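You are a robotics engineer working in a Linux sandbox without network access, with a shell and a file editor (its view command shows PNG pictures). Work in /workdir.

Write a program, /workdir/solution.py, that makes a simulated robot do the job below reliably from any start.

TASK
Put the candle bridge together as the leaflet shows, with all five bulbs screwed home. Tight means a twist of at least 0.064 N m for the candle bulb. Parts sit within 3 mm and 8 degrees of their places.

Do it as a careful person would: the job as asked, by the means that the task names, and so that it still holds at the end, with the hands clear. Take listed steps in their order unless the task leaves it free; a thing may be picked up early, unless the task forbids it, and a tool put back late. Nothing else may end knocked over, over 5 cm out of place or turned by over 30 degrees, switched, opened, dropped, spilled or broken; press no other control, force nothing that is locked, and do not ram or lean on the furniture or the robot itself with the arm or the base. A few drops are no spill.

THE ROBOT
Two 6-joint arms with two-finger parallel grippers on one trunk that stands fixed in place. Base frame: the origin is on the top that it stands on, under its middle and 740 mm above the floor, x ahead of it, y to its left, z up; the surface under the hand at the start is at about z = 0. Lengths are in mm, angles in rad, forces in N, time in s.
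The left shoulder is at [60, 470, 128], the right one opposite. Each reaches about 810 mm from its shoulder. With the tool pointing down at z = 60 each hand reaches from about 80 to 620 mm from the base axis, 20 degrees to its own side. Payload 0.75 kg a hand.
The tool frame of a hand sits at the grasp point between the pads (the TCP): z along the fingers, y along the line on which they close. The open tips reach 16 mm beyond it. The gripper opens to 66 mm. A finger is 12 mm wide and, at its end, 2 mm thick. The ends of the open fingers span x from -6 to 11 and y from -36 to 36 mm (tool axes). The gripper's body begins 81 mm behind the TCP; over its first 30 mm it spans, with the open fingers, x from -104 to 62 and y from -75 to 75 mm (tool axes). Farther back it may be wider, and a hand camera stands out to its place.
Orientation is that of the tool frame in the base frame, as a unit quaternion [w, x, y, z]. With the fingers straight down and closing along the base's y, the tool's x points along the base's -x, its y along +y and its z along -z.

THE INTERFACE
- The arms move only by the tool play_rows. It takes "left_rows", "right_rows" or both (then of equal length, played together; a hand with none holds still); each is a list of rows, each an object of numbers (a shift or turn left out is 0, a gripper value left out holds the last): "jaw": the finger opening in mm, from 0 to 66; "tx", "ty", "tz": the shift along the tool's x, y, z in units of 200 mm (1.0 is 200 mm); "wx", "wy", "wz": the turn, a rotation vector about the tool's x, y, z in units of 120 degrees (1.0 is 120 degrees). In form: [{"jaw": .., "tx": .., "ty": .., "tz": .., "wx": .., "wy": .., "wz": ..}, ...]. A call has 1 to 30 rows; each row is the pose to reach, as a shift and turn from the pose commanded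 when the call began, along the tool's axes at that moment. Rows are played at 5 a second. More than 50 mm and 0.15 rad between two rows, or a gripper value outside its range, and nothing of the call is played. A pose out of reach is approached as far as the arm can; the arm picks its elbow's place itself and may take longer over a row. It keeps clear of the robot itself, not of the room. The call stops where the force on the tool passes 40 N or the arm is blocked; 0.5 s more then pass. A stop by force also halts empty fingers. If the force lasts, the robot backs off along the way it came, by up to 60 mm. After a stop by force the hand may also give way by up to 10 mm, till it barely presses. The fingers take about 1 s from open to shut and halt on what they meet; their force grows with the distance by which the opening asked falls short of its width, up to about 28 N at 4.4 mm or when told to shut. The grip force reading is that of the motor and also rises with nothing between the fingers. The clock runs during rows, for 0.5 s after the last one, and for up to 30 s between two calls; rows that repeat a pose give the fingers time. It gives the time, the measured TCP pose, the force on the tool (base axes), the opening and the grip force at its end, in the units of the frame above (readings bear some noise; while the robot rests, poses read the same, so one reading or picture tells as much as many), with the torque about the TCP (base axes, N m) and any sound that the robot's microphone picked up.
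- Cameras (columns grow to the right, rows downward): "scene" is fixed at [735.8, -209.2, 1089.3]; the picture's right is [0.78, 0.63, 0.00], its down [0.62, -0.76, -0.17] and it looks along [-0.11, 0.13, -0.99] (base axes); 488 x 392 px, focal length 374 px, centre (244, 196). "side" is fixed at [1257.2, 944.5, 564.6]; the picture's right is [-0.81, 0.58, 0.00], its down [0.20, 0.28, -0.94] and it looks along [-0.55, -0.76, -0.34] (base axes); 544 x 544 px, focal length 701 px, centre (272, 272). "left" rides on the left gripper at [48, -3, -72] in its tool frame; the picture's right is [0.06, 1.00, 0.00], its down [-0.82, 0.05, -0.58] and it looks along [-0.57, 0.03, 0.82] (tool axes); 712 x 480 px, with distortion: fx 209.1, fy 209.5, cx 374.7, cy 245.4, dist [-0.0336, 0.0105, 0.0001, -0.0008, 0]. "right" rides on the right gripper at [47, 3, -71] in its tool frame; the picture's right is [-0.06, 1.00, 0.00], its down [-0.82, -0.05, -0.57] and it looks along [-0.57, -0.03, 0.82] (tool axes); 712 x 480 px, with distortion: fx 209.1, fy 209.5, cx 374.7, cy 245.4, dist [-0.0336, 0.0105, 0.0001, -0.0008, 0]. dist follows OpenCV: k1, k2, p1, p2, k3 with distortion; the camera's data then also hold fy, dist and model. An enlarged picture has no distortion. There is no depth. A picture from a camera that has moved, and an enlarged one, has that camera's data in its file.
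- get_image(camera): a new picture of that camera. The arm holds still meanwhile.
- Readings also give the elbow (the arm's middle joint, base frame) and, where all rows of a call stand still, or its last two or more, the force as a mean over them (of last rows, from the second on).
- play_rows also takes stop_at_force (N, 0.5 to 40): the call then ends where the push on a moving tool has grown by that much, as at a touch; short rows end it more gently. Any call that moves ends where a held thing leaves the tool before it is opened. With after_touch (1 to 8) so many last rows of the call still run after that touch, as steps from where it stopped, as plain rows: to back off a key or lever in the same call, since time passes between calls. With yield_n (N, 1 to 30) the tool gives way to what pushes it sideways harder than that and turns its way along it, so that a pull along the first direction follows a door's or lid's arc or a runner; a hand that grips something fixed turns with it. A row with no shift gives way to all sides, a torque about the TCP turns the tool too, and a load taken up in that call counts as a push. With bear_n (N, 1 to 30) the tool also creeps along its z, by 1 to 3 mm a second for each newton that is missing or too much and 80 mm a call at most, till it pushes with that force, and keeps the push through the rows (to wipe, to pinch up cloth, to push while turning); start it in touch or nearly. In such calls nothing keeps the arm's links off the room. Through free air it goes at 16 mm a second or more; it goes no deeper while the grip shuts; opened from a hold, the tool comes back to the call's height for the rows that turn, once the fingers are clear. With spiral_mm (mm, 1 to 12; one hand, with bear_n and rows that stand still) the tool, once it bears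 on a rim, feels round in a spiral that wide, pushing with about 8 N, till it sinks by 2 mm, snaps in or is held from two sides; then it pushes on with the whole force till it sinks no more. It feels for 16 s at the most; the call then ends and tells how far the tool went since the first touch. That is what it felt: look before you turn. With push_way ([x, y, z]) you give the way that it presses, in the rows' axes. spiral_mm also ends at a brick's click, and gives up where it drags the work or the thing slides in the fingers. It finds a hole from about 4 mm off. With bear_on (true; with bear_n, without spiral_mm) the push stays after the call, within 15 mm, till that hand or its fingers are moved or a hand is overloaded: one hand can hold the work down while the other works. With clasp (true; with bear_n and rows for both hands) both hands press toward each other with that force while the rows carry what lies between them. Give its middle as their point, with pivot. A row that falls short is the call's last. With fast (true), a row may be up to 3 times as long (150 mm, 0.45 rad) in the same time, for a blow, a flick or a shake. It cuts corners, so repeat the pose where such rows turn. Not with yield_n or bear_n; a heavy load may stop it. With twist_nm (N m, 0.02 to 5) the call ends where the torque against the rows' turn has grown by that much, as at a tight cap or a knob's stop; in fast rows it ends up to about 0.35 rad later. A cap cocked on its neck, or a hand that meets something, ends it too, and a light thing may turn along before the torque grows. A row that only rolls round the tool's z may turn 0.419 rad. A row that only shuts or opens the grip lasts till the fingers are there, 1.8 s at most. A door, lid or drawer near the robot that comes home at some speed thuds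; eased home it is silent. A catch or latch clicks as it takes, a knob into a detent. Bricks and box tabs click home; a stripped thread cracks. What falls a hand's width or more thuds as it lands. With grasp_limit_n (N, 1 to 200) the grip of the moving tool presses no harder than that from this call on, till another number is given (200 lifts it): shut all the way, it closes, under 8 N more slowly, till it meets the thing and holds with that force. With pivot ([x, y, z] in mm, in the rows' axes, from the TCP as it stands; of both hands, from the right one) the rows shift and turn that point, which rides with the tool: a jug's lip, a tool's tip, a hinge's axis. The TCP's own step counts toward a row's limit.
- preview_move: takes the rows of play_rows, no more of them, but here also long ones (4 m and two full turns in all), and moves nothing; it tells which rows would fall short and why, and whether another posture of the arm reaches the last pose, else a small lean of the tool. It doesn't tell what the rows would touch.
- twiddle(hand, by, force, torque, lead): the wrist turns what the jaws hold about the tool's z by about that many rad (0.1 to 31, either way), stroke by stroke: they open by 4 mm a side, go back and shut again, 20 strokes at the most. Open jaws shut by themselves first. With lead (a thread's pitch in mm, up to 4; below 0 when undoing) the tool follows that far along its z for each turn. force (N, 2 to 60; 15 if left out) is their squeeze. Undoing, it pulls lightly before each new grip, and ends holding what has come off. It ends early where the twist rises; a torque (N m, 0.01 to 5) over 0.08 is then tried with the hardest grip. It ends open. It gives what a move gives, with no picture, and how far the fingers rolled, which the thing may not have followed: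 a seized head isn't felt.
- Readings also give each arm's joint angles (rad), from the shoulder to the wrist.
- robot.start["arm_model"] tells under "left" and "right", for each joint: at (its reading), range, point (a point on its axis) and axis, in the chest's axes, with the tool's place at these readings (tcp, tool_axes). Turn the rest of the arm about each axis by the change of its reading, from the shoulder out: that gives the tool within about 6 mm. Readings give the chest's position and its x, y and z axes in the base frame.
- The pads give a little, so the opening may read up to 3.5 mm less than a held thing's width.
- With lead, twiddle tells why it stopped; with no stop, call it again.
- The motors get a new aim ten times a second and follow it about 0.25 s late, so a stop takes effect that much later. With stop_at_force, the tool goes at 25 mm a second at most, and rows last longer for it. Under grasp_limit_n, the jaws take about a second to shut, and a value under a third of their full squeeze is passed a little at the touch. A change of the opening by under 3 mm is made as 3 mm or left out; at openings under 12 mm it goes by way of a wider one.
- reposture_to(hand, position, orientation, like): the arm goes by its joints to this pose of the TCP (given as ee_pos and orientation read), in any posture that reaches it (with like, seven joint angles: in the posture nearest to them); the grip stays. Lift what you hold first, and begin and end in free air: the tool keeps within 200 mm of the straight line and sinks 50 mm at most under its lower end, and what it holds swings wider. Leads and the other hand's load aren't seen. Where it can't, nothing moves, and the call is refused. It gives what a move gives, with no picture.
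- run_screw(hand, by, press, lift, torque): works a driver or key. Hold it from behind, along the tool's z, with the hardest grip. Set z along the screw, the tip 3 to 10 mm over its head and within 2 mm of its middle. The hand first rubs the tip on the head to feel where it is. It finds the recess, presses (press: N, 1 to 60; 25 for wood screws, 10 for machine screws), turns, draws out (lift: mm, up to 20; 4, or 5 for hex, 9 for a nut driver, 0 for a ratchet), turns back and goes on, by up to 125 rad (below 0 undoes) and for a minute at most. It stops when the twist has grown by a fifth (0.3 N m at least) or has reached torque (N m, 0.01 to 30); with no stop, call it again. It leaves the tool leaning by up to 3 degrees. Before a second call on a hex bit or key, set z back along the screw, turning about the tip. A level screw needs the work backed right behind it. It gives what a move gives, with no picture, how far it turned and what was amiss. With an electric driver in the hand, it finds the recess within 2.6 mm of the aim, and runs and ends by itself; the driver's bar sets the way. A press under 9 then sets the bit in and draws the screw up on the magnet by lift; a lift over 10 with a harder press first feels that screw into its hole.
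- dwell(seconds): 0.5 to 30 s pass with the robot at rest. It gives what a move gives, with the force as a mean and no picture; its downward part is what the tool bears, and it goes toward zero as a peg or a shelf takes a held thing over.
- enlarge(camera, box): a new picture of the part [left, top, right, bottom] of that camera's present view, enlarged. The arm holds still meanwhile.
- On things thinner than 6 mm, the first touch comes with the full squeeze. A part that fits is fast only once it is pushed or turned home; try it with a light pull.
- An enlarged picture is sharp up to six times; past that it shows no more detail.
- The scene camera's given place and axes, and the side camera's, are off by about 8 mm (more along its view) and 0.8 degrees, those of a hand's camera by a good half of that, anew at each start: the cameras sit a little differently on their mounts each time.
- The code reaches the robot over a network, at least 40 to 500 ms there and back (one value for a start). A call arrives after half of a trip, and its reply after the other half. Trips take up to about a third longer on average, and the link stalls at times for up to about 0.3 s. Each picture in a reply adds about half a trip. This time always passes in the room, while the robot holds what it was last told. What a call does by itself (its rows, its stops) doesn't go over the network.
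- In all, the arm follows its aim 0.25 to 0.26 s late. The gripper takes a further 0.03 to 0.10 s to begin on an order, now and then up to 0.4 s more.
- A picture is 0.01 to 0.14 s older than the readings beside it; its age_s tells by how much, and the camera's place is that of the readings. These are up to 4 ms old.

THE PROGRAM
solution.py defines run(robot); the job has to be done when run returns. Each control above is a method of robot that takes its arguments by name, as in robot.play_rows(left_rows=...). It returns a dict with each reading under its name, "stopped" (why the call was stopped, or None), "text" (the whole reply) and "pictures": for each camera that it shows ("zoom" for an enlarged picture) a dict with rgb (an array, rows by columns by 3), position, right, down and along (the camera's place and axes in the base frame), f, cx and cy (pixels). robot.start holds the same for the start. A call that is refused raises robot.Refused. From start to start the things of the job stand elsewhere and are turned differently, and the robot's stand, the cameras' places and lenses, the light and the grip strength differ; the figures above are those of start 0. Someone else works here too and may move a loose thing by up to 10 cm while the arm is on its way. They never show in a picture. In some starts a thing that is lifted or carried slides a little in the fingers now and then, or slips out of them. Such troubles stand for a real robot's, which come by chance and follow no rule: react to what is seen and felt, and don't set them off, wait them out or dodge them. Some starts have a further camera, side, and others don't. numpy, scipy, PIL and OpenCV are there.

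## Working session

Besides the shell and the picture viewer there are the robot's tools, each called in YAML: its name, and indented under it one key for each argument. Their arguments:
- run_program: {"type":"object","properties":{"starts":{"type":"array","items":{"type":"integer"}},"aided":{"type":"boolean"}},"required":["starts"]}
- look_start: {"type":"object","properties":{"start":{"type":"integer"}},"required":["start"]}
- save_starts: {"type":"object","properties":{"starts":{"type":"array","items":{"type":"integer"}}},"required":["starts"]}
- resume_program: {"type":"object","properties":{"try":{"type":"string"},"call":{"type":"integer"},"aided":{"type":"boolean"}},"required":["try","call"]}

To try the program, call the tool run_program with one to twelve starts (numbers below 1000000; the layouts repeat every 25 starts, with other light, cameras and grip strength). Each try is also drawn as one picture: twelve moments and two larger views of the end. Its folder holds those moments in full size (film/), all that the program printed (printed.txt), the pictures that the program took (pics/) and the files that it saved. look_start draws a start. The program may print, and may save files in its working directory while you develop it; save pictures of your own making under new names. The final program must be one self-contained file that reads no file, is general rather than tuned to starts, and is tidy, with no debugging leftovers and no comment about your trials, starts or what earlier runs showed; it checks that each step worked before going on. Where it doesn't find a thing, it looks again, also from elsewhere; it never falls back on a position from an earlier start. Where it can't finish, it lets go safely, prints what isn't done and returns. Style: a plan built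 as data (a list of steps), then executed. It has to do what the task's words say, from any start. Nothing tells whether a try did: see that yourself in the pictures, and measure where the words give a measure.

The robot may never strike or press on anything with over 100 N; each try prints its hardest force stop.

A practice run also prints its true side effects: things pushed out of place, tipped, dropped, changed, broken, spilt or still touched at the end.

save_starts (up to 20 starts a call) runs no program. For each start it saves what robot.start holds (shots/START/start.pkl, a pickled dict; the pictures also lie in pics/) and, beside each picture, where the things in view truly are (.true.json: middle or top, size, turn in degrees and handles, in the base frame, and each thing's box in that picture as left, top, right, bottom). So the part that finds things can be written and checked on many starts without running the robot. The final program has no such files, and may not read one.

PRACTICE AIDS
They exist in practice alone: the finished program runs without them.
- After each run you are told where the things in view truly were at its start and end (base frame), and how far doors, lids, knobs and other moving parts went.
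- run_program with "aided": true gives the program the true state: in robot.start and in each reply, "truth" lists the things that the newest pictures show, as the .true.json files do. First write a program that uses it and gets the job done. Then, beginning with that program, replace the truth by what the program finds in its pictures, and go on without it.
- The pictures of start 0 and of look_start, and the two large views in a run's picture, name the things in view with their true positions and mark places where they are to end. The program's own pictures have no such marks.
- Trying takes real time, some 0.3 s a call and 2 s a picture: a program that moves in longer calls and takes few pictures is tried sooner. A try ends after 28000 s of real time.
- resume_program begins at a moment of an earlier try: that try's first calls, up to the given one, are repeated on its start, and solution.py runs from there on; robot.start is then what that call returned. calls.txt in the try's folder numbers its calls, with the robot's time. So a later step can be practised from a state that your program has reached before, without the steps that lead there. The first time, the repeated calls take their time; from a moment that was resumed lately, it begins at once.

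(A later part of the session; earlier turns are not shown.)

```bash
cd /workdir; cat src/d_arm.py
```

```text
# ---------------------------------------------------------------- the arms

UPPER_ARM, ELBOW_OFFSET, FOREARM, HAND = 305.85, 0.19596, 300.0, 199.7
JOINT_LOW = np.array([-2.6, -1.2, 0.42, -2.9, 0.25, -2.95])
JOINT_HIGH = np.array([2.6, 1.17, 2.9, 2.9, 2.13, 2.95])
# A joint comes to rest SAG beyond its command, less PLAY in the direction that it last moved.
SAG = np.array([0.0, 8.5, 9.5, 0.0, -0.5, 0.0]) / 1000
PLAY = np.array([4.4, 10.0, 6.3, 1.5, 2.0, 6.5]) / 1000
# What may be amiss in an arm: joint zeros, the camera's shift and turn on its mount, the foot's shift and tilt.
AMISS = np.array([0.02, 0.012, 0.012] + [0.025] * 3 + [3.5] * 3 + [0.006] * 3 + [20, 20, 3] + [0.005] * 2)
POSE_NOISE = np.diag([0.25] * 3 + [0.0008] * 3) ** 2
WIDE_OPEN = 66.0


class Mishap(Exception):
    """Something did not go as planned."""


def chain(q):
    """Elbow, wrist and tool pose for joint angles (... x 6), reckoned from the shoulder."""
    waist = rot_z(q[..., 0])
    elbow = (waist @ rot_y(q[..., 1] + ELBOW_OFFSET))[..., 2] * UPPER_ARM
    forearm = waist @ rot_y(q[..., 1] + q[..., 2])
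    wrist = elbow + forearm[..., 2] * FOREARM
    R = forearm @ rot_z(q[..., 3]) @ rot_y(q[..., 4]) @ rot_z(q[..., 5])
    return elbow, wrist, pose(R, wrist + R[..., 2] * HAND)


def unchain(T):
    """Joint angles for tool poses (... x 4 x 4) reckoned from the shoulder; the arm is stretched if too short."""
    x, y, z = np.moveaxis(T[..., :3, 3] - T[..., :3, 2] * HAND, -1, 0)
    bend = np.arccos(np.clip((x * x + y * y + z * z - UPPER_ARM ** 2 - FOREARM ** 2) / (2 * UPPER_ARM * FOREARM), -1, 1))
    lean = np.arctan2(np.hypot(x, y), z) - np.arctan2(FOREARM * np.sin(bend), UPPER_ARM + FOREARM * np.cos(bend))
    waist = np.arctan2(y, x)
    M = np.swapaxes(rot_z(waist) @ rot_y(lean + bend), -1, -2) @ T[..., :3, :3]
    return np.stack([waist, lean - ELBOW_OFFSET, bend + ELBOW_OFFSET, np.arctan2(M[..., 1, 2], M[..., 0, 2]),
                     np.arccos(np.clip(M[..., 2, 2], -1, 1)), np.arctan2(M[..., 2, 1], -M[..., 2, 0])], -1)


def within_limits(q):
    return ((q > JOINT_LOW) & (q < JOINT_HIGH)).all(-1)


def tool_axes(bearing, tilt, roll):
    """A tool that points down, tilted towards a bearing; with no roll its camera is on the near, lower side."""
    return rot_z(bearing) @ rot_y(np.pi - np.asarray(tilt)) @ rot_z(roll)


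def paced(path, step=32.0, swing=0.12):
    """A joint path cut anew into rows that start and end gently."""
    fine = np.vstack([np.linspace(a, b, 12, endpoint=False) for a, b in zip(path, path[1:])] + [path[-1:]])
    T = chain(fine)[2]
    moves = twist_between(T[:-1], T[1:])
    effort = np.max([np.linalg.norm(moves[:, :3], axis=1) / step, np.linalg.norm(moves[:, 3:], axis=1) / swing,
                     np.abs(np.diff(fine, axis=0)).max(1) / 0.14], 0)
    done = np.r_[0, np.cumsum(effort + 1e-9)]
    if done[-1] < 2:
        marks = np.linspace(0, done[-1], int(done[-1] * 2) + 2)[1:]
    else:
        marks = np.r_[np.linspace(0.4, done[-1] - 0.7, int(done[-1] - 1.1) + 2), done[-1] - 0.2, done[-1]]
    return np.stack([np.interp(marks, done, fine[:, j]) for j in range(6)], 1)


class Arm:
    """One arm with its camera. Poses are true ones: the arm learns from pictures what is amiss in its readings."""

    def __init__(self, robot, side):
        self.robot, self.side = robot, side
        self.outward = 1.0 if side == 'left' else -1.0
        self.shoulder = np.array([60.0, 470 * self.outward, 128.0])
        self.read(robot.start)
        picture = robot.start['pictures'][side]
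        self.read_mount = inverse(shifted(chain(self.q)[2], self.shoulder)) @ camera_pose(picture)
        self.focal, self.middle = picture['f'], np.array([picture['cx'], picture['cy']])
        self.size = np.array(picture['rgb'].shape[1::-1], float)
        self.balance = np.ones(3)
        self.command = self.q - SAG * 0.6
        self.jaw, self.held = WIDE_OPEN, None
        self.forget()

    def forget(self):
        self.sightings, self.amiss, self.doubt = [], np.zeros(len(AMISS)), np.eye(len(AMISS))
        self.zeros, self.mount, self.foot = self.build(self.amiss)

    def read(self, reply):
        w, x, y, z = reply[self.side + '_orientation']
        R = Rotation.from_quat([x, y, z, w]).as_matrix()
        self.q = unchain(pose(R, np.array(reply[self.side + '_ee_pos']) - self.shoulder))
        self.opening, self.reply = reply[self.side + '_opening'], reply

    def build(self, amiss):
        e = amiss * AMISS
        return e[:6], nudged(self.read_mount, e[6:12]), pose(turn([e[15], e[16], 0]), self.shoulder + e[12:15])

    def tool_at(self, q):
        return self.foot @ chain(q + self.zeros)[2]

    def joints_for(self, T):
        return unchain(inverse(self.foot) @ T) - self.zeros

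    @property
    def tool(self):
        return self.tool_at(self.q)

    @property
    def camera(self):
        return self.tool @ self.mount

    def camera_slopes(self, q):
        """The camera's poses at some joint angles, and their twists with each thing amiss (N x 6 x 17)."""
        cameras = self.tool_at(q) @ self.mount
        slopes = []
        for change in 0.01 * np.eye(len(AMISS)):
            zeros, mount, foot = self.build(self.amiss + change)
            slopes.append(twist_between(cameras, foot @ chain(q + zeros)[2] @ mount) / 0.01)
        return cameras, np.stack(slopes, -1)

    def learn(self, camera, cov):
        """Take in where the camera truly is at the present joint angles."""
        self.sightings.append((self.q, camera, np.linalg.inv(2 * cov + POSE_NOISE)))
        q, seen, weights = (np.array(column) for column in zip(*self.sightings))
        trust = np.ones(len(q))
        for _ in range(3):
            cameras, A = self.camera_slopes(q)
            misses = twist_between(cameras, seen)
            WA = weights @ A * trust[:, None, None]
            self.doubt = np.linalg.inv(np.einsum('nik,nil->kl', A, WA) + np.eye(len(AMISS)))
            step = self.doubt @ (np.einsum('nik,ni->k', WA, misses) - self.amiss)
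            misses -= A @ step
            trust = 1 / (1 + (np.einsum('ni,nij,nj->n', misses, weights, misses) / 25) ** 2)
            self.amiss = self.amiss + step
            self.zeros, self.mount, self.foot = self.build(self.amiss)

    def camera_spread(self):
        """The twists, as columns, by which the camera may be off its reckoned pose."""
        A = self.camera_slopes(self.q[None])[1][0]
        return np.linalg.cholesky(A @ self.doubt @ A.T + 4 * POSE_NOISE)

    def look(self, zoom, at=None):
        """A view from the hand's camera, enlarged about a point; by default about the middle of its upper half."""
        centre = self.middle * (1, 0.5)
        if at is not None:
            local = apply(inverse(self.camera), at)
            centre = self.middle + self.focal * local[:2] / max(local[2], 1.0)
        corner = np.clip(centre - self.size / zoom / 2, 0, self.size - self.size / zoom)
        box = [int(round(x)) for x in (*corner, *(corner + self.size / zoom))]
        picture = self.robot.enlarge(camera=self.side, box=box)['pictures']['zoom']
        self.q = unchain(shifted(camera_pose(picture) @ inverse(self.read_mount), -self.shoulder))
        return view_of(picture, self.camera, self.balance)

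    def send(self, commands, **options):
        """Play commanded joint angles as rows."""
        for first in range(0, len(commands), 30):
            part = commands[first:first + 30]
            steps = twist_between(pose(), inverse(chain(self.command)[2]) @ chain(part)[2])
            steps /= [200] * 3 + [120 * DEG] * 3
            rows = [dict(zip(('tx', 'ty', 'tz', 'wx', 'wy', 'wz'), map(float, s)), jaw=self.jaw) for s in steps]
            self.read(self.robot.play_rows(**{self.side + '_rows': rows}, **options))
            self.command = part[-1]
            if self.reply['stopped']:
                self.command = self.q - SAG
                raise Mishap(f"the {self.side} arm was stopped: {self.reply['stopped']}")

    def play(self, rows, touching=False, **options):
        """Go through joint angles, leading each joint by its play; in free air the command is then reckoned anew."""
        commands, rest, command = [], self.q, self.command
        for q in rows:
            moving = np.abs(q - rest) > 0.0004
            command = np.where(moving, q - SAG + PLAY * np.sign(q - rest), command)
            rest = np.where(moving, q, rest)
            commands.append(command)
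        far = np.abs(rows[-1] - self.q) > 0.05
        self.send(np.array(commands), **options)
        if not touching:
            self.command = self.command + np.where(far, 0.6, 0.4) * (self.q - rest)

    def follow(self, path, step=32.0, **options):
        self.play(paced(np.vstack([self.q, path]), step), **options)

    def line(self, start, end):
        """Joint angles along a straight way between two tool poses."""
        twist = twist_between(start, end)
        n = int(max(dist(twist[:3]) / 12, dist(twist[3:]) / 0.08)) + 1
        return self.joints_for(np.array([nudged(start, twist * k / n) for k in range(1, n + 1)]))

    def slide(self, T, step=20.0, **options):
        self.follow(self.line(self.tool, T), step, **options)

    def settle(self, T, tolerance=(1.0, 1.0, 1.5), point=(0, 0, 0), tries=6):
        """Bring a point of the tool to where it is at the pose T; gives the miss."""
        miss = apply(self.tool, point) - apply(T, point)
        for _ in range(tries):
            if dist(miss / tolerance) < 1 and dist(twist_between(self.tool, T)[3:]) < 0.02:
                break
            self.slide(T)
            miss = apply(self.tool, point) - apply(T, point)
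        return miss

    def grip(self, jaw, force=200, rows=1):
        self.jaw = float(np.clip(jaw, 0, WIDE_OPEN))
        self.send(np.tile(self.command, (rows, 1)), grasp_limit_n=force)
        return self.opening
```

```bash
cd /workdir; cat src/i_job.py
```

```text
# ---------------------------------------------------------------- the skills

SQUEEZE, GENTLE_SQUEEZE, SCREW_SQUEEZE = 16, 9, 22
PITCH = 1.8
NEAR = 35.0
# Views of the bridge from which an arm learns its errors: a place in the bridge's frame, then tilt, roll and swing.
LESSONS = (((-20, 150, 230), 10, 0, 0), ((0, 110, 230), 25, 70, 0), ((-10, 60, 240), 35, 150, 0),
           ((10, 180, 200), 20, -80, -50), ((-40, 120, 220), 35, -20, 45), ((0, 100, 220), 15, -150, 0),
           ((-20, 200, 170), 45, 0, -20))
FAR_CORNERS = ((330, 0), (620, 0), (380, -540), (620, -540), (380, 540), (620, 540))
SEARCH_PLACES = ((480, 250), (360, 150), (610, 130), (360, 340), (540, 370), (680, 280), (450, 520), (640, 500),
                 (360, 20), (580, 10), (220, 330))
PROBES = ((0, 0), (0, 0), (0.8, 0), (-0.8, 0), (0, 0.8), (0, -0.8))


def reaching(arm, p, tilt=0, roll=0, swing=0):
    bearing = np.arctan2(p[1] - arm.shoulder[1], p[0] - arm.shoulder[0])
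    return pose(tool_axes(bearing + swing * arm.outward * DEG, tilt * DEG, roll * DEG), p)


def parking(arm):
    return reaching(arm, (260, 660 * arm.outward, 290))


def apart(A, B):
    """How far apart two level poses put the ends of a long fixture."""
    return max(dist(apply(A, end)[:2], apply(B, end)[:2]) for end in ((0, 200, 0), (0, -200, 0)))


class Job:
    """Looking, carrying and screwing, with what is known so far."""

    def __init__(self, robot):
        self.robot, self.arms = robot, [Arm(robot, side) for side in ('left', 'right')]
        self.world = self.scene_pose = None
        self.parked, self.stale = set(), False

    # ------------------------------------------------------------ moving

    def go(self, arm, T, without=()):
        """Bring a hand to a pose along a clear way, with the other one parked."""
        for other in self.arms:
            if other is not arm:
                self.park(other)
        self.travel(arm, T, without)

    def travel(self, arm, T, without=()):
        legs = route(Room(self.world, without), arm, T)
        if not legs:
            raise Mishap(f'no clear way for the {arm.side} arm')
        self.parked.discard(arm)
        arm.play(np.vstack([paced(leg, step) for leg, step in zip(legs, (22, 32, 18)) if len(leg) > 1]))

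    def park(self, arm):
        if arm not in self.parked:
            if self.world:
                self.travel(arm, parking(arm))
            else:
                arm.follow(arm.joints_for(parking(arm))[None])
            self.parked.add(arm)

    def hover(self, arm, tool):
        self.go(arm, clear_above(Room(self.world), arm, shifted(tool, -65 * tool[:3, 2]), 3))

    def recover(self):
        """After a mishap: notice what has left a hand, and let go of anything that is not being carried."""
        for arm in self.arms:
            if arm.held and arm.grip(0, SQUEEZE) < arm.held.width - 6:
                arm.held, self.stale = None, True
            if not arm.held and arm.jaw == 0:
                arm.grip(arm.opening + 10)
        if self.stale:
            self.survey()

    # ------------------------------------------------------------ looking

    def survey(self):
        """Find the fixtures and the loose parts with the scene camera."""
        for arm in self.arms:
            self.park(arm)
        view = scene_mosaic(self.robot, self.scene_pose)
        fixtures = find_fixtures(view, self.world is None)
        if not fixtures:
            raise Mishap('the bridge is not in sight')
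        if self.world:
            self.world.adopt({name: T for name, T in fixtures.items() if apart(T, self.world.fixtures[name]) > 4})
        else:
            self.world, self.scene_pose = World(fixtures), view.T
        for name in ('rack', 'stand'):
            self.world.update(view, fixtures[name][:3, 3] - (40, 0, 0), 250)
        for x, y in FAR_CORNERS:
            around = np.array([x, y, 0.0])
            if self.world.short_of() or any(dist(part.centre, around) < 150 for part in self.world.loose()):
                self.world.update(view, around, 170)
        self.stale = False

    def search(self, kind):
        """Look about with the hands' cameras until a loose part of a kind is found."""
        for arm in self.arms if kind in STAND_HOLES else self.arms[::-1]:
            for x, y in SEARCH_PLACES:
                at = np.array([x, y * arm.outward, 10.0])
                if self.look_from_afar(arm, at):
                    self.world.update(arm.look(1.6, at), at, 120, self.in_the_way(arm))
                if self.world.loose(kind):
                    return

    def look_from_afar(self, arm, at, aside=0.0):
        arm.jaw = WIDE_OPEN
        T = viewpoint(Room(self.world), arm, at, self.world.solids('bridge', 'leaflet'), aside)
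        if T is not None:
            self.go(arm, T)
        return T is not None

    @staticmethod
    def in_the_way(arm):
        held = [(arm.held.part.shape, arm.tool @ arm.held.grip)] if arm.held else []
        return fingers(arm.tool, arm.opening) + held

    def fit_bridge(self, arm, view, about, spread):
        """The bridge's pose as one picture shows it."""
        T = self.world.fixtures['bridge']
        screens = self.in_the_way(arm) + self.world.solids('leaflet')
        parts = [part.solid for part in self.world.parts if clearance(self.world.solids('bridge')[:1], part.centre) < 160]
        for search in (True, False):
            change = T @ inverse(self.world.fixtures['bridge'])
            fit = fit_edges(view, placed(BRIDGE, T), about, spread, screens + placed(parts, change), search)
            T = fit.moved(T)
        return T, fit

    def calibrate(self, arm):
        """Learn what is amiss in an arm's readings from views of the bridge."""
        arm.forget()
        for place, tilt, roll, swing in LESSONS:
            bridge, arm.jaw = self.world.fixtures['bridge'], WIDE_OPEN
            T = reaching(arm, apply(bridge, np.multiply(place, (1, arm.outward, 1))), tilt, roll, swing)
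            self.go(arm, shifted(clear_above(Room(self.world), arm, shifted(T, -15 * UP)), 15 * UP))
            view = arm.look(1.6)
            if not arm.sightings:
                known = self.world.solids(*FIXTURES) + self.in_the_way(arm)
                view.balance = arm.balance = grey_balance(view, known)
            seen, fit = self.fit_bridge(arm, view, view.eye.copy(), arm.camera_spread() * 1.5 + spread_of(0.5, 0.002))
            if fit.found > 0.5 and fit.count > 250:
                arm.learn(bridge @ inverse(seen) @ view.T, fit.cov)
        if len(arm.sightings) < 5:
            self.stale = True
            raise Mishap(f'the {arm.side} camera did not find the bridge')

    def find_bridge(self, arm, view, at):
        """The bridge's pose about a point of it; what is known of the bridge follows if it has moved."""
        for shift, angle in ((1.5, 0.006), (8.0, 0.03)):
            T, fit = self.fit_bridge(arm, view, at, spread_of((shift, shift, 1.0), (0.004, 0.004, angle)))
            if fit.found > 0.45 and fit.least > 0.25:
                if fit.count > 250 and apart(T, self.world.fixtures['bridge']) > 1.5:
                    self.world.adopt({'bridge': level_pose(T)})
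                return T
        self.stale = True
        raise Mishap('the bridge is not where it was')

    def fit_part(self, view, shape, T, spread, screens):
        centre = apply(T, shape.centre)
        fit = fit_edges(view.around(centre, shape.radius + 12, 0.15), [(shape, T)], centre, spread, screens, blur=1.2)
        return fit.moved(T), fit

    def pinpoint(self, arm, view, part):
        """Fit a loose part to its edges; says whether they are there."""
        others = [other.solid for other in self.world.parts if other is not part and dist(other.centre, part.centre) < 90]
        screens = self.in_the_way(arm) + others + self.world.solids('bridge', 'rack', 'stand')
        spread = spread_of((1.5, 1.5, 1.2), 0.04) if part.exact else spread_of((2.5, 2.5, 2.0), 0.09)
        T, fit = self.fit_part(view, part.shape, part.T, spread, screens)
        part.exact = fit.found > 0.42
        if part.exact:
            part.T = T
        return part.exact

    def check_grip(self, arm, view, screens=()):
        """See how the part lies in the hand."""
        carry, R = arm.held, np.kron(np.eye(2), arm.tool[:3, :3])
        for scale in (1.0, 3.0):
            spread = R @ spread_of((1.5 * scale, 0.7, 1.5 * scale), (0.03, 0.08 * scale, 0.03))
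            T, fit = self.fit_part(view, carry.part.shape, arm.tool @ carry.grip, spread,
                                   fingers(arm.tool, arm.opening) + list(screens))
            if fit.found > 0.42:
                carry.grip = inverse(arm.tool) @ T
                return True
        return False

    def check_seats(self, arm, view, bridge, parts):
        """Compare seated parts with their places: those that are seen amiss count as loose again."""
        for part in parts:
            others = [other.solid for other in self.world.parts if other is not part and dist(other.centre, part.centre) < 130]
            due = bridge @ inverse(self.world.fixtures['bridge']) @ part.T
            screens = self.in_the_way(arm) + others + placed(BRIDGE, bridge)
            T, fit = self.fit_part(view, part.shape, due, spread_of((0.8, 0.8, 1.2), 0.025), screens)
            if fit.count >= 25:
                part.checked = fit.found > 0.4 and dist(T[:3, 3], due[:3, 3]) < 2.8 and angle_between(T[:3, 2], UP) < 7 * DEG
                part.doubts = 0 if part.checked else part.doubts + 1

    def inspect(self, kinds):
        """Look at every seated part of some kinds that has not been seen in its place."""
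        for aside, part in itertools.product((0.0, 1.6, -1.6, 3.1), self.world.seated()):
            if part.kind in kinds and not part.checked:
                at = part.centre + (0.6 * part.shape.r + 5) * directions(np.pi / 2, np.pi + aside)
                arm = self.arms[int(part.centre[1] < 0)]
                if self.look_from_afar(arm, at, aside):
                    view = arm.look(1.8, part.centre)
                    self.check_seats(arm, view, self.find_bridge(arm, view, part.centre),
                                     [other for other in self.world.seated() if other.kind in kinds and not other.checked])
        for part in self.world.seated():
            if part.kind in kinds and not part.checked and part.doubts >= 2:
                self.world.parts.remove(part)
                self.stale = True

    # ------------------------------------------------------------ carrying

    def follow_part(self, carry, part):
        """Move a planned grip along with a part that was seen anew; says whether it still serves."""
        planned, T = carry.tool @ carry.grip, part.T
        if part.kind == 'sleeve' and T[:3, 2] @ planned[:3, 2] < 0:
            T = T @ pose(rot_y(np.pi), (0, 0, part.shape.top))
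        if dist(T[:3, 3], planned[:3, 3]) > 12 or angle_between(T[:3, 2], planned[:3, 2]) > 10 * DEG:
            return False
        tools = np.array([nudged(carried_along(carry.tool, planned, T), np.r_[0, 0, 0, T[:3, 2] * a], T[:3, 3])
                          for a in np.array([0, 2, -2, 4, -4, 8, -8]) * DEG])
        cost, jaws = judge(Room(self.world, [part]), carry.arm, tools, carry.width, 12.0)
        k = np.argmin(cost + 0.01 * np.arange(len(tools)))
        carry.part, carry.tool, carry.jaw = part, tools[k], jaws[k]
        return cost[k] < np.inf

    def take(self, carry):
        """Look at a part from afar and from near, grip it and lift it; leaves it be if it lies otherwise than planned."""
        arm, part = carry.arm, carry.part
        arm.jaw = WIDE_OPEN
        self.hover(arm, carry.tool)
        view, was = arm.look(2, part.centre), part.centre
        if not (part.exact and self.pinpoint(arm, view, part)):
            self.world.update(view, was, 70, self.in_the_way(arm))
            part = min(self.world.loose(part.kind), key=lambda other: dist(other.centre, was), default=None)
            if not part or dist(part.centre, was) > 25:
                self.stale = True
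                raise Mishap(f'a {carry.part.kind} is not where it was')
            self.pinpoint(arm, view, part)
        part.failures += 0.3
        if not self.follow_part(carry, part):
            return
        arm.jaw = float(carry.jaw)
        self.go(arm, arm.tool_at(column(arm, carry.tool)[4]))
        if not (self.pinpoint(arm, arm.look(3, part.centre), part) and self.follow_part(carry, part)):
            part.failures += 0.7
            return
        arm.jaw = float(carry.jaw)
        arm.settle(raised(carry.tool, 12), (1.2, 1.2, 3), PAD, 3)
        arm.settle(carry.tool, (1.0, 1.0, 1.2), PAD, 4)
        part.failures, part.exact = part.failures + 2, False
        opening = arm.grip(0, GENTLE_SQUEEZE if carry.width > 40 else SQUEEZE)
        if not -5 < opening - carry.width < 1.5:
            raise Mishap(f'the grip on a {part.kind} reads {opening} mm')
        carry.grip, arm.held = inverse(arm.tool) @ carry.tool @ carry.grip, carry
        self.world.parts.remove(part)
        arm.follow(column(arm, arm.tool)[1:4], 9)
        self.check_grip(arm, arm.look(2.5, apply(arm.tool @ carry.grip, part.shape.centre)))

    def put(self, arm, seat):
        """Bring the held part to its spot, or to the best one that its true grip allows."""
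        kind = arm.held.part.kind
        planner = Planner(self.world, self.arms, kind, [seat] if arm.held.for_seat else None)
        spot, tool, jaw = planner.leave(arm.held) or self.any_rest(arm)
        if not spot.fixture:
            self.set_down(arm, spot, tool, jaw)
        elif self.insert(arm, spot, tool, jaw, planner.room):
            part = self.let_go(arm, jaw, spot.pose(self.world, spot.at_rest))
            part.seat = seat if spot is seat else None
            self.back_off(arm, part)

    def any_rest(self, arm):
        """A pose in which the hand can let go of its part just over the table, however the part lies in it."""
        room, carry = Room(self.world), arm.held
        spot = min(table_spots(self.world, room, carry.part.kind, True), key=lambda spot: dist(spot.mouth, arm.shoulder))
        tool = reaching(arm, spot.mouth * (1, 1, 0))
        tool[2, 3] = max(18, 1 - apply(tool @ carry.grip, carry.part.shape.corners)[:, 2].min())
        T = tool @ carry.grip
        return Spot(carry.part.kind, None, T[:3, 3], axis=T[:3, 2]), tool, min(carry.width + 20, WIDE_OPEN)

    def let_go(self, arm, jaw, T):
        part, arm.held = arm.held.part, None
        part.T, part.failures, part.exact = T, 0, False
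        self.world.parts.append(part)
        arm.grip(jaw)
        return part

    def set_down(self, arm, spot, tool, jaw):
        carry, T = arm.held, spot.pose(self.world, 0)
        self.go(arm, shifted(tool, 20 * UP))
        self.check_grip(arm, arm.look(2.5, apply(arm.tool @ carry.grip, carry.part.shape.centre)))
        tool = carried_along(tool, tool @ carry.grip, T)
        tool[2, 3] += max(0, 2 - Room.points(arm, arm.joints_for(tool)[None], jaw)[0, :, 2].min())
        arm.settle(shifted(tool, 4 * UP), (3, 3, 1), PAD, 3)
        arm.slide(shifted(tool, -0.5 * UP), 4, touching=True)
        self.let_go(arm, jaw, T)
        arm.follow(column(arm, arm.tool)[1:4], 9)

    def insert(self, arm, spot, tool, jaw, room):
        """Line the held part up over a hole or post, feel it in and lower it; gives up if its grip no longer serves."""
        carry, kind = arm.held, spot.kind
        mouth = spot.pose(self.world, 0)[:3, 3]

        def look():
            view = arm.look(1.8, (mouth + apply(arm.tool, PAD)) / 2)
            if not self.check_grip(arm, view, self.world.solids('bridge')):
                raise Mishap(f'the {kind} is not seen in the hand')
            return view

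        def at_depth(depth):
            return carried_along(tool, tool @ carry.grip, pose(p=mouth - depth * UP))

        self.hover(arm, at_depth(-ABOVE))
        mouth = apply(self.find_bridge(arm, look(), mouth), spot.mouth)
        self.go(arm, at_depth(-ABOVE))
        for probe in PROBES:
            mouth = apply(self.find_bridge(arm, look(), mouth), spot.mouth) + (*probe, 0)
            if judge(room, arm, at_depth(min(spot.let_go, 7))[None], carry.width - 4, 10.0)[0][0] == np.inf:
                return False
            arm.settle(at_depth(-3), (0.5, 0.5, 1.3), carry.grip[:3, 3], 10)
            arm.slide(at_depth(7 if kind != 'bulb' else 6), 4, touching=True)
            look()
            if mouth[2] - (arm.tool @ carry.grip)[2, 3] > 2.7:
                break
            arm.slide(at_depth(-10), 8)
        else:
            raise Mishap(f'the {kind} does not go in')
        if kind != 'bulb':
            depths = np.linspace(spot.let_go, spot.at_rest if kind == 'tree' else spot.at_rest - 5, 8)
            way = arm.joints_for(np.array([at_depth(depth) for depth in depths]))
            roomy = (room.cost(arm, way, jaw) < 0.5) & within_limits(way)
            arm.slide(at_depth(depths[max(np.argmin(np.r_[roomy, False]) - 1, 0)]), 8, touching=True)
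        return True

    def back_off(self, arm, part):
        """Lift the open hand off a part and see whether it sits in its spot."""
        arm.follow(column(arm, arm.tool)[1:6], 14)
        view = arm.look(1.8, part.centre)
        part.checked, part.doubts = False, 0
        try:
            self.check_seats(arm, view, self.find_bridge(arm, view, part.centre), [part])
        except Mishap:
            self.stale = False

    def plan_carry(self, seat):
        """The next carry towards filling a seat: of a part for it, or of one that is in the way."""
        world, parts = self.world, self.world.loose(seat.kind)
        carry = Planner(world, self.arms, seat.kind, [seat]).first_carry(parts) if world.is_free(seat) else None
        marks = [part.centre for part in parts] + [seat.pose(world, 0)[:3, 3]]
        gaps = {other: min(dist(other.centre, mark) or np.inf for mark in marks) for other in world.loose()}
        for other in [] if carry else sorted(gaps, key=gaps.get)[:4]:
            if gaps[other] < 120 and Planner(world, self.arms, seat.kind, [seat], [other]).first_carry(parts):
                carry = Planner(world, self.arms, other.kind).first_carry([other])
                if carry:
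                    carry.for_seat = False
                    break
        return carry

    def fill(self, seat):
        """One move towards filling a seat; says whether it is filled."""
        holder = next((arm for arm in self.arms if arm.held), None)
        if holder:
            self.put(holder, seat)
        elif not self.world.in_seat(seat):
            if not self.world.loose(seat.kind):
                self.survey()
            if not self.world.loose(seat.kind):
                self.search(seat.kind)
            carry = self.plan_carry(seat)
            if not carry:
                for part in self.world.loose(seat.kind):
                    self.look_closer(part)
                raise Mishap(f'no {seat.kind} can be taken')
            self.take(carry)
        return bool(self.world.in_seat(seat))

    def look_closer(self, part):
        arm, was = self.arms[int(part.centre[1] < 0)], part.centre
        part.failures += 1
        if self.look_from_afar(arm, was + 8 * UP, part.failures * 1.3):
            view = arm.look(2, was)
            for found in self.world.update(view, was, 70, self.in_the_way(arm)):
                self.pinpoint(arm, view, found)

    # ------------------------------------------------------------ screwing

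    def bulb_depth(self, arm, bulb):
        """The mouth of a bulb's socket, and how deep the bulb is in it."""
        view = arm.look(1.8, bulb.T[:3, 3])
        bridge = self.find_bridge(arm, view, bulb.T[:3, 3])
        mouth = apply(bridge, bulb.seat.mouth)
        T = bridge @ inverse(self.world.fixtures['bridge']) @ bulb.T
        T, fit = self.fit_part(view, bulb.shape, T, spread_of((0.3, 0.3, 1.5), 0.02),
                               self.in_the_way(arm) + placed(BRIDGE, bridge))
        if fit.found < 0.35:
            self.world.parts.remove(bulb)
            self.stale = True
            raise Mishap('a bulb is not in its socket')
        depth = mouth[2] - T[2, 3]
        bulb.T = bulb.seat.pose(self.world, depth)
        return mouth, depth

    def screw(self, seat):
        """Turn a bulb clockwise, stroke by stroke, until it has stopped sinking and the pads have slipped round it."""
        bulb = self.world.in_seat(seat)
        stroke = longest_stroke(Room(self.world, [bulb]), self.arms, seat.pose(self.world, BULB_HOME))
        if not stroke:
            raise Mishap('no hand can turn the bulb')
        arm, grip, start, arc = stroke
        start += np.arctan2(self.world.fixtures['bridge'][1, 0], self.world.fixtures['bridge'][0, 0])

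        def tools(turns, depths):
            return pose(rot_z(start - turns), mouth - np.multiply.outer(depths, UP)) @ inverse(grip)

        mouth, arm.jaw = seat.pose(self.world, 0)[:3, 3], SCREW_JAW
        self.go(arm, raised(tools(0.0, 0.0), NEAR))
        mouth, depth = self.bulb_depth(arm, bulb)
        turned, history = 0.0, []
        while turned < 45:
            arm.settle(tools(0.0, depth), (1.5, 1.5, 2), PAD, 2)
            mouth, depth = self.bulb_depth(arm, bulb)
            earlier = [(turned - then, depth - was) for then, was in history if turned - then > 2.8]
            if earlier and depth > BULB_HOME - 1.2 and earlier[-1][1] < 0.35 * earlier[-1][0] * PITCH / (2 * np.pi):
                bulb.tight = True
                break
            history.append((turned, depth))
            turns = np.linspace(0, min(arc, max(BULB_HOME - depth, 0) * 2 * np.pi / PITCH + 2.9), 40)
            arm.settle(tools(0.0, depth), (0.7, 0.7, 1.2), grip[:3, 3], 4)
            if abs(arm.grip(0, SCREW_SQUEEZE) - 16.5) > 3:
                raise Mishap('the fingers missed the bulb')
            depths = np.minimum(depth + turns * PITCH / (2 * np.pi), max(depth, BULB_HOME))
            arm.play(paced(arm.joints_for(tools(turns, depths + 0.7))), touching=True)
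            turned += turns[-1]
            arm.grip(SCREW_JAW)
            depth = depths[-1]
            arm.play(paced(arm.joints_for(tools(turns[::-1], np.full(len(turns), depth)))))
        arm.follow(column(arm, arm.tool)[1:6], 14)
        if not bulb.tight:
            raise Mishap('the bulb does not go home')
```

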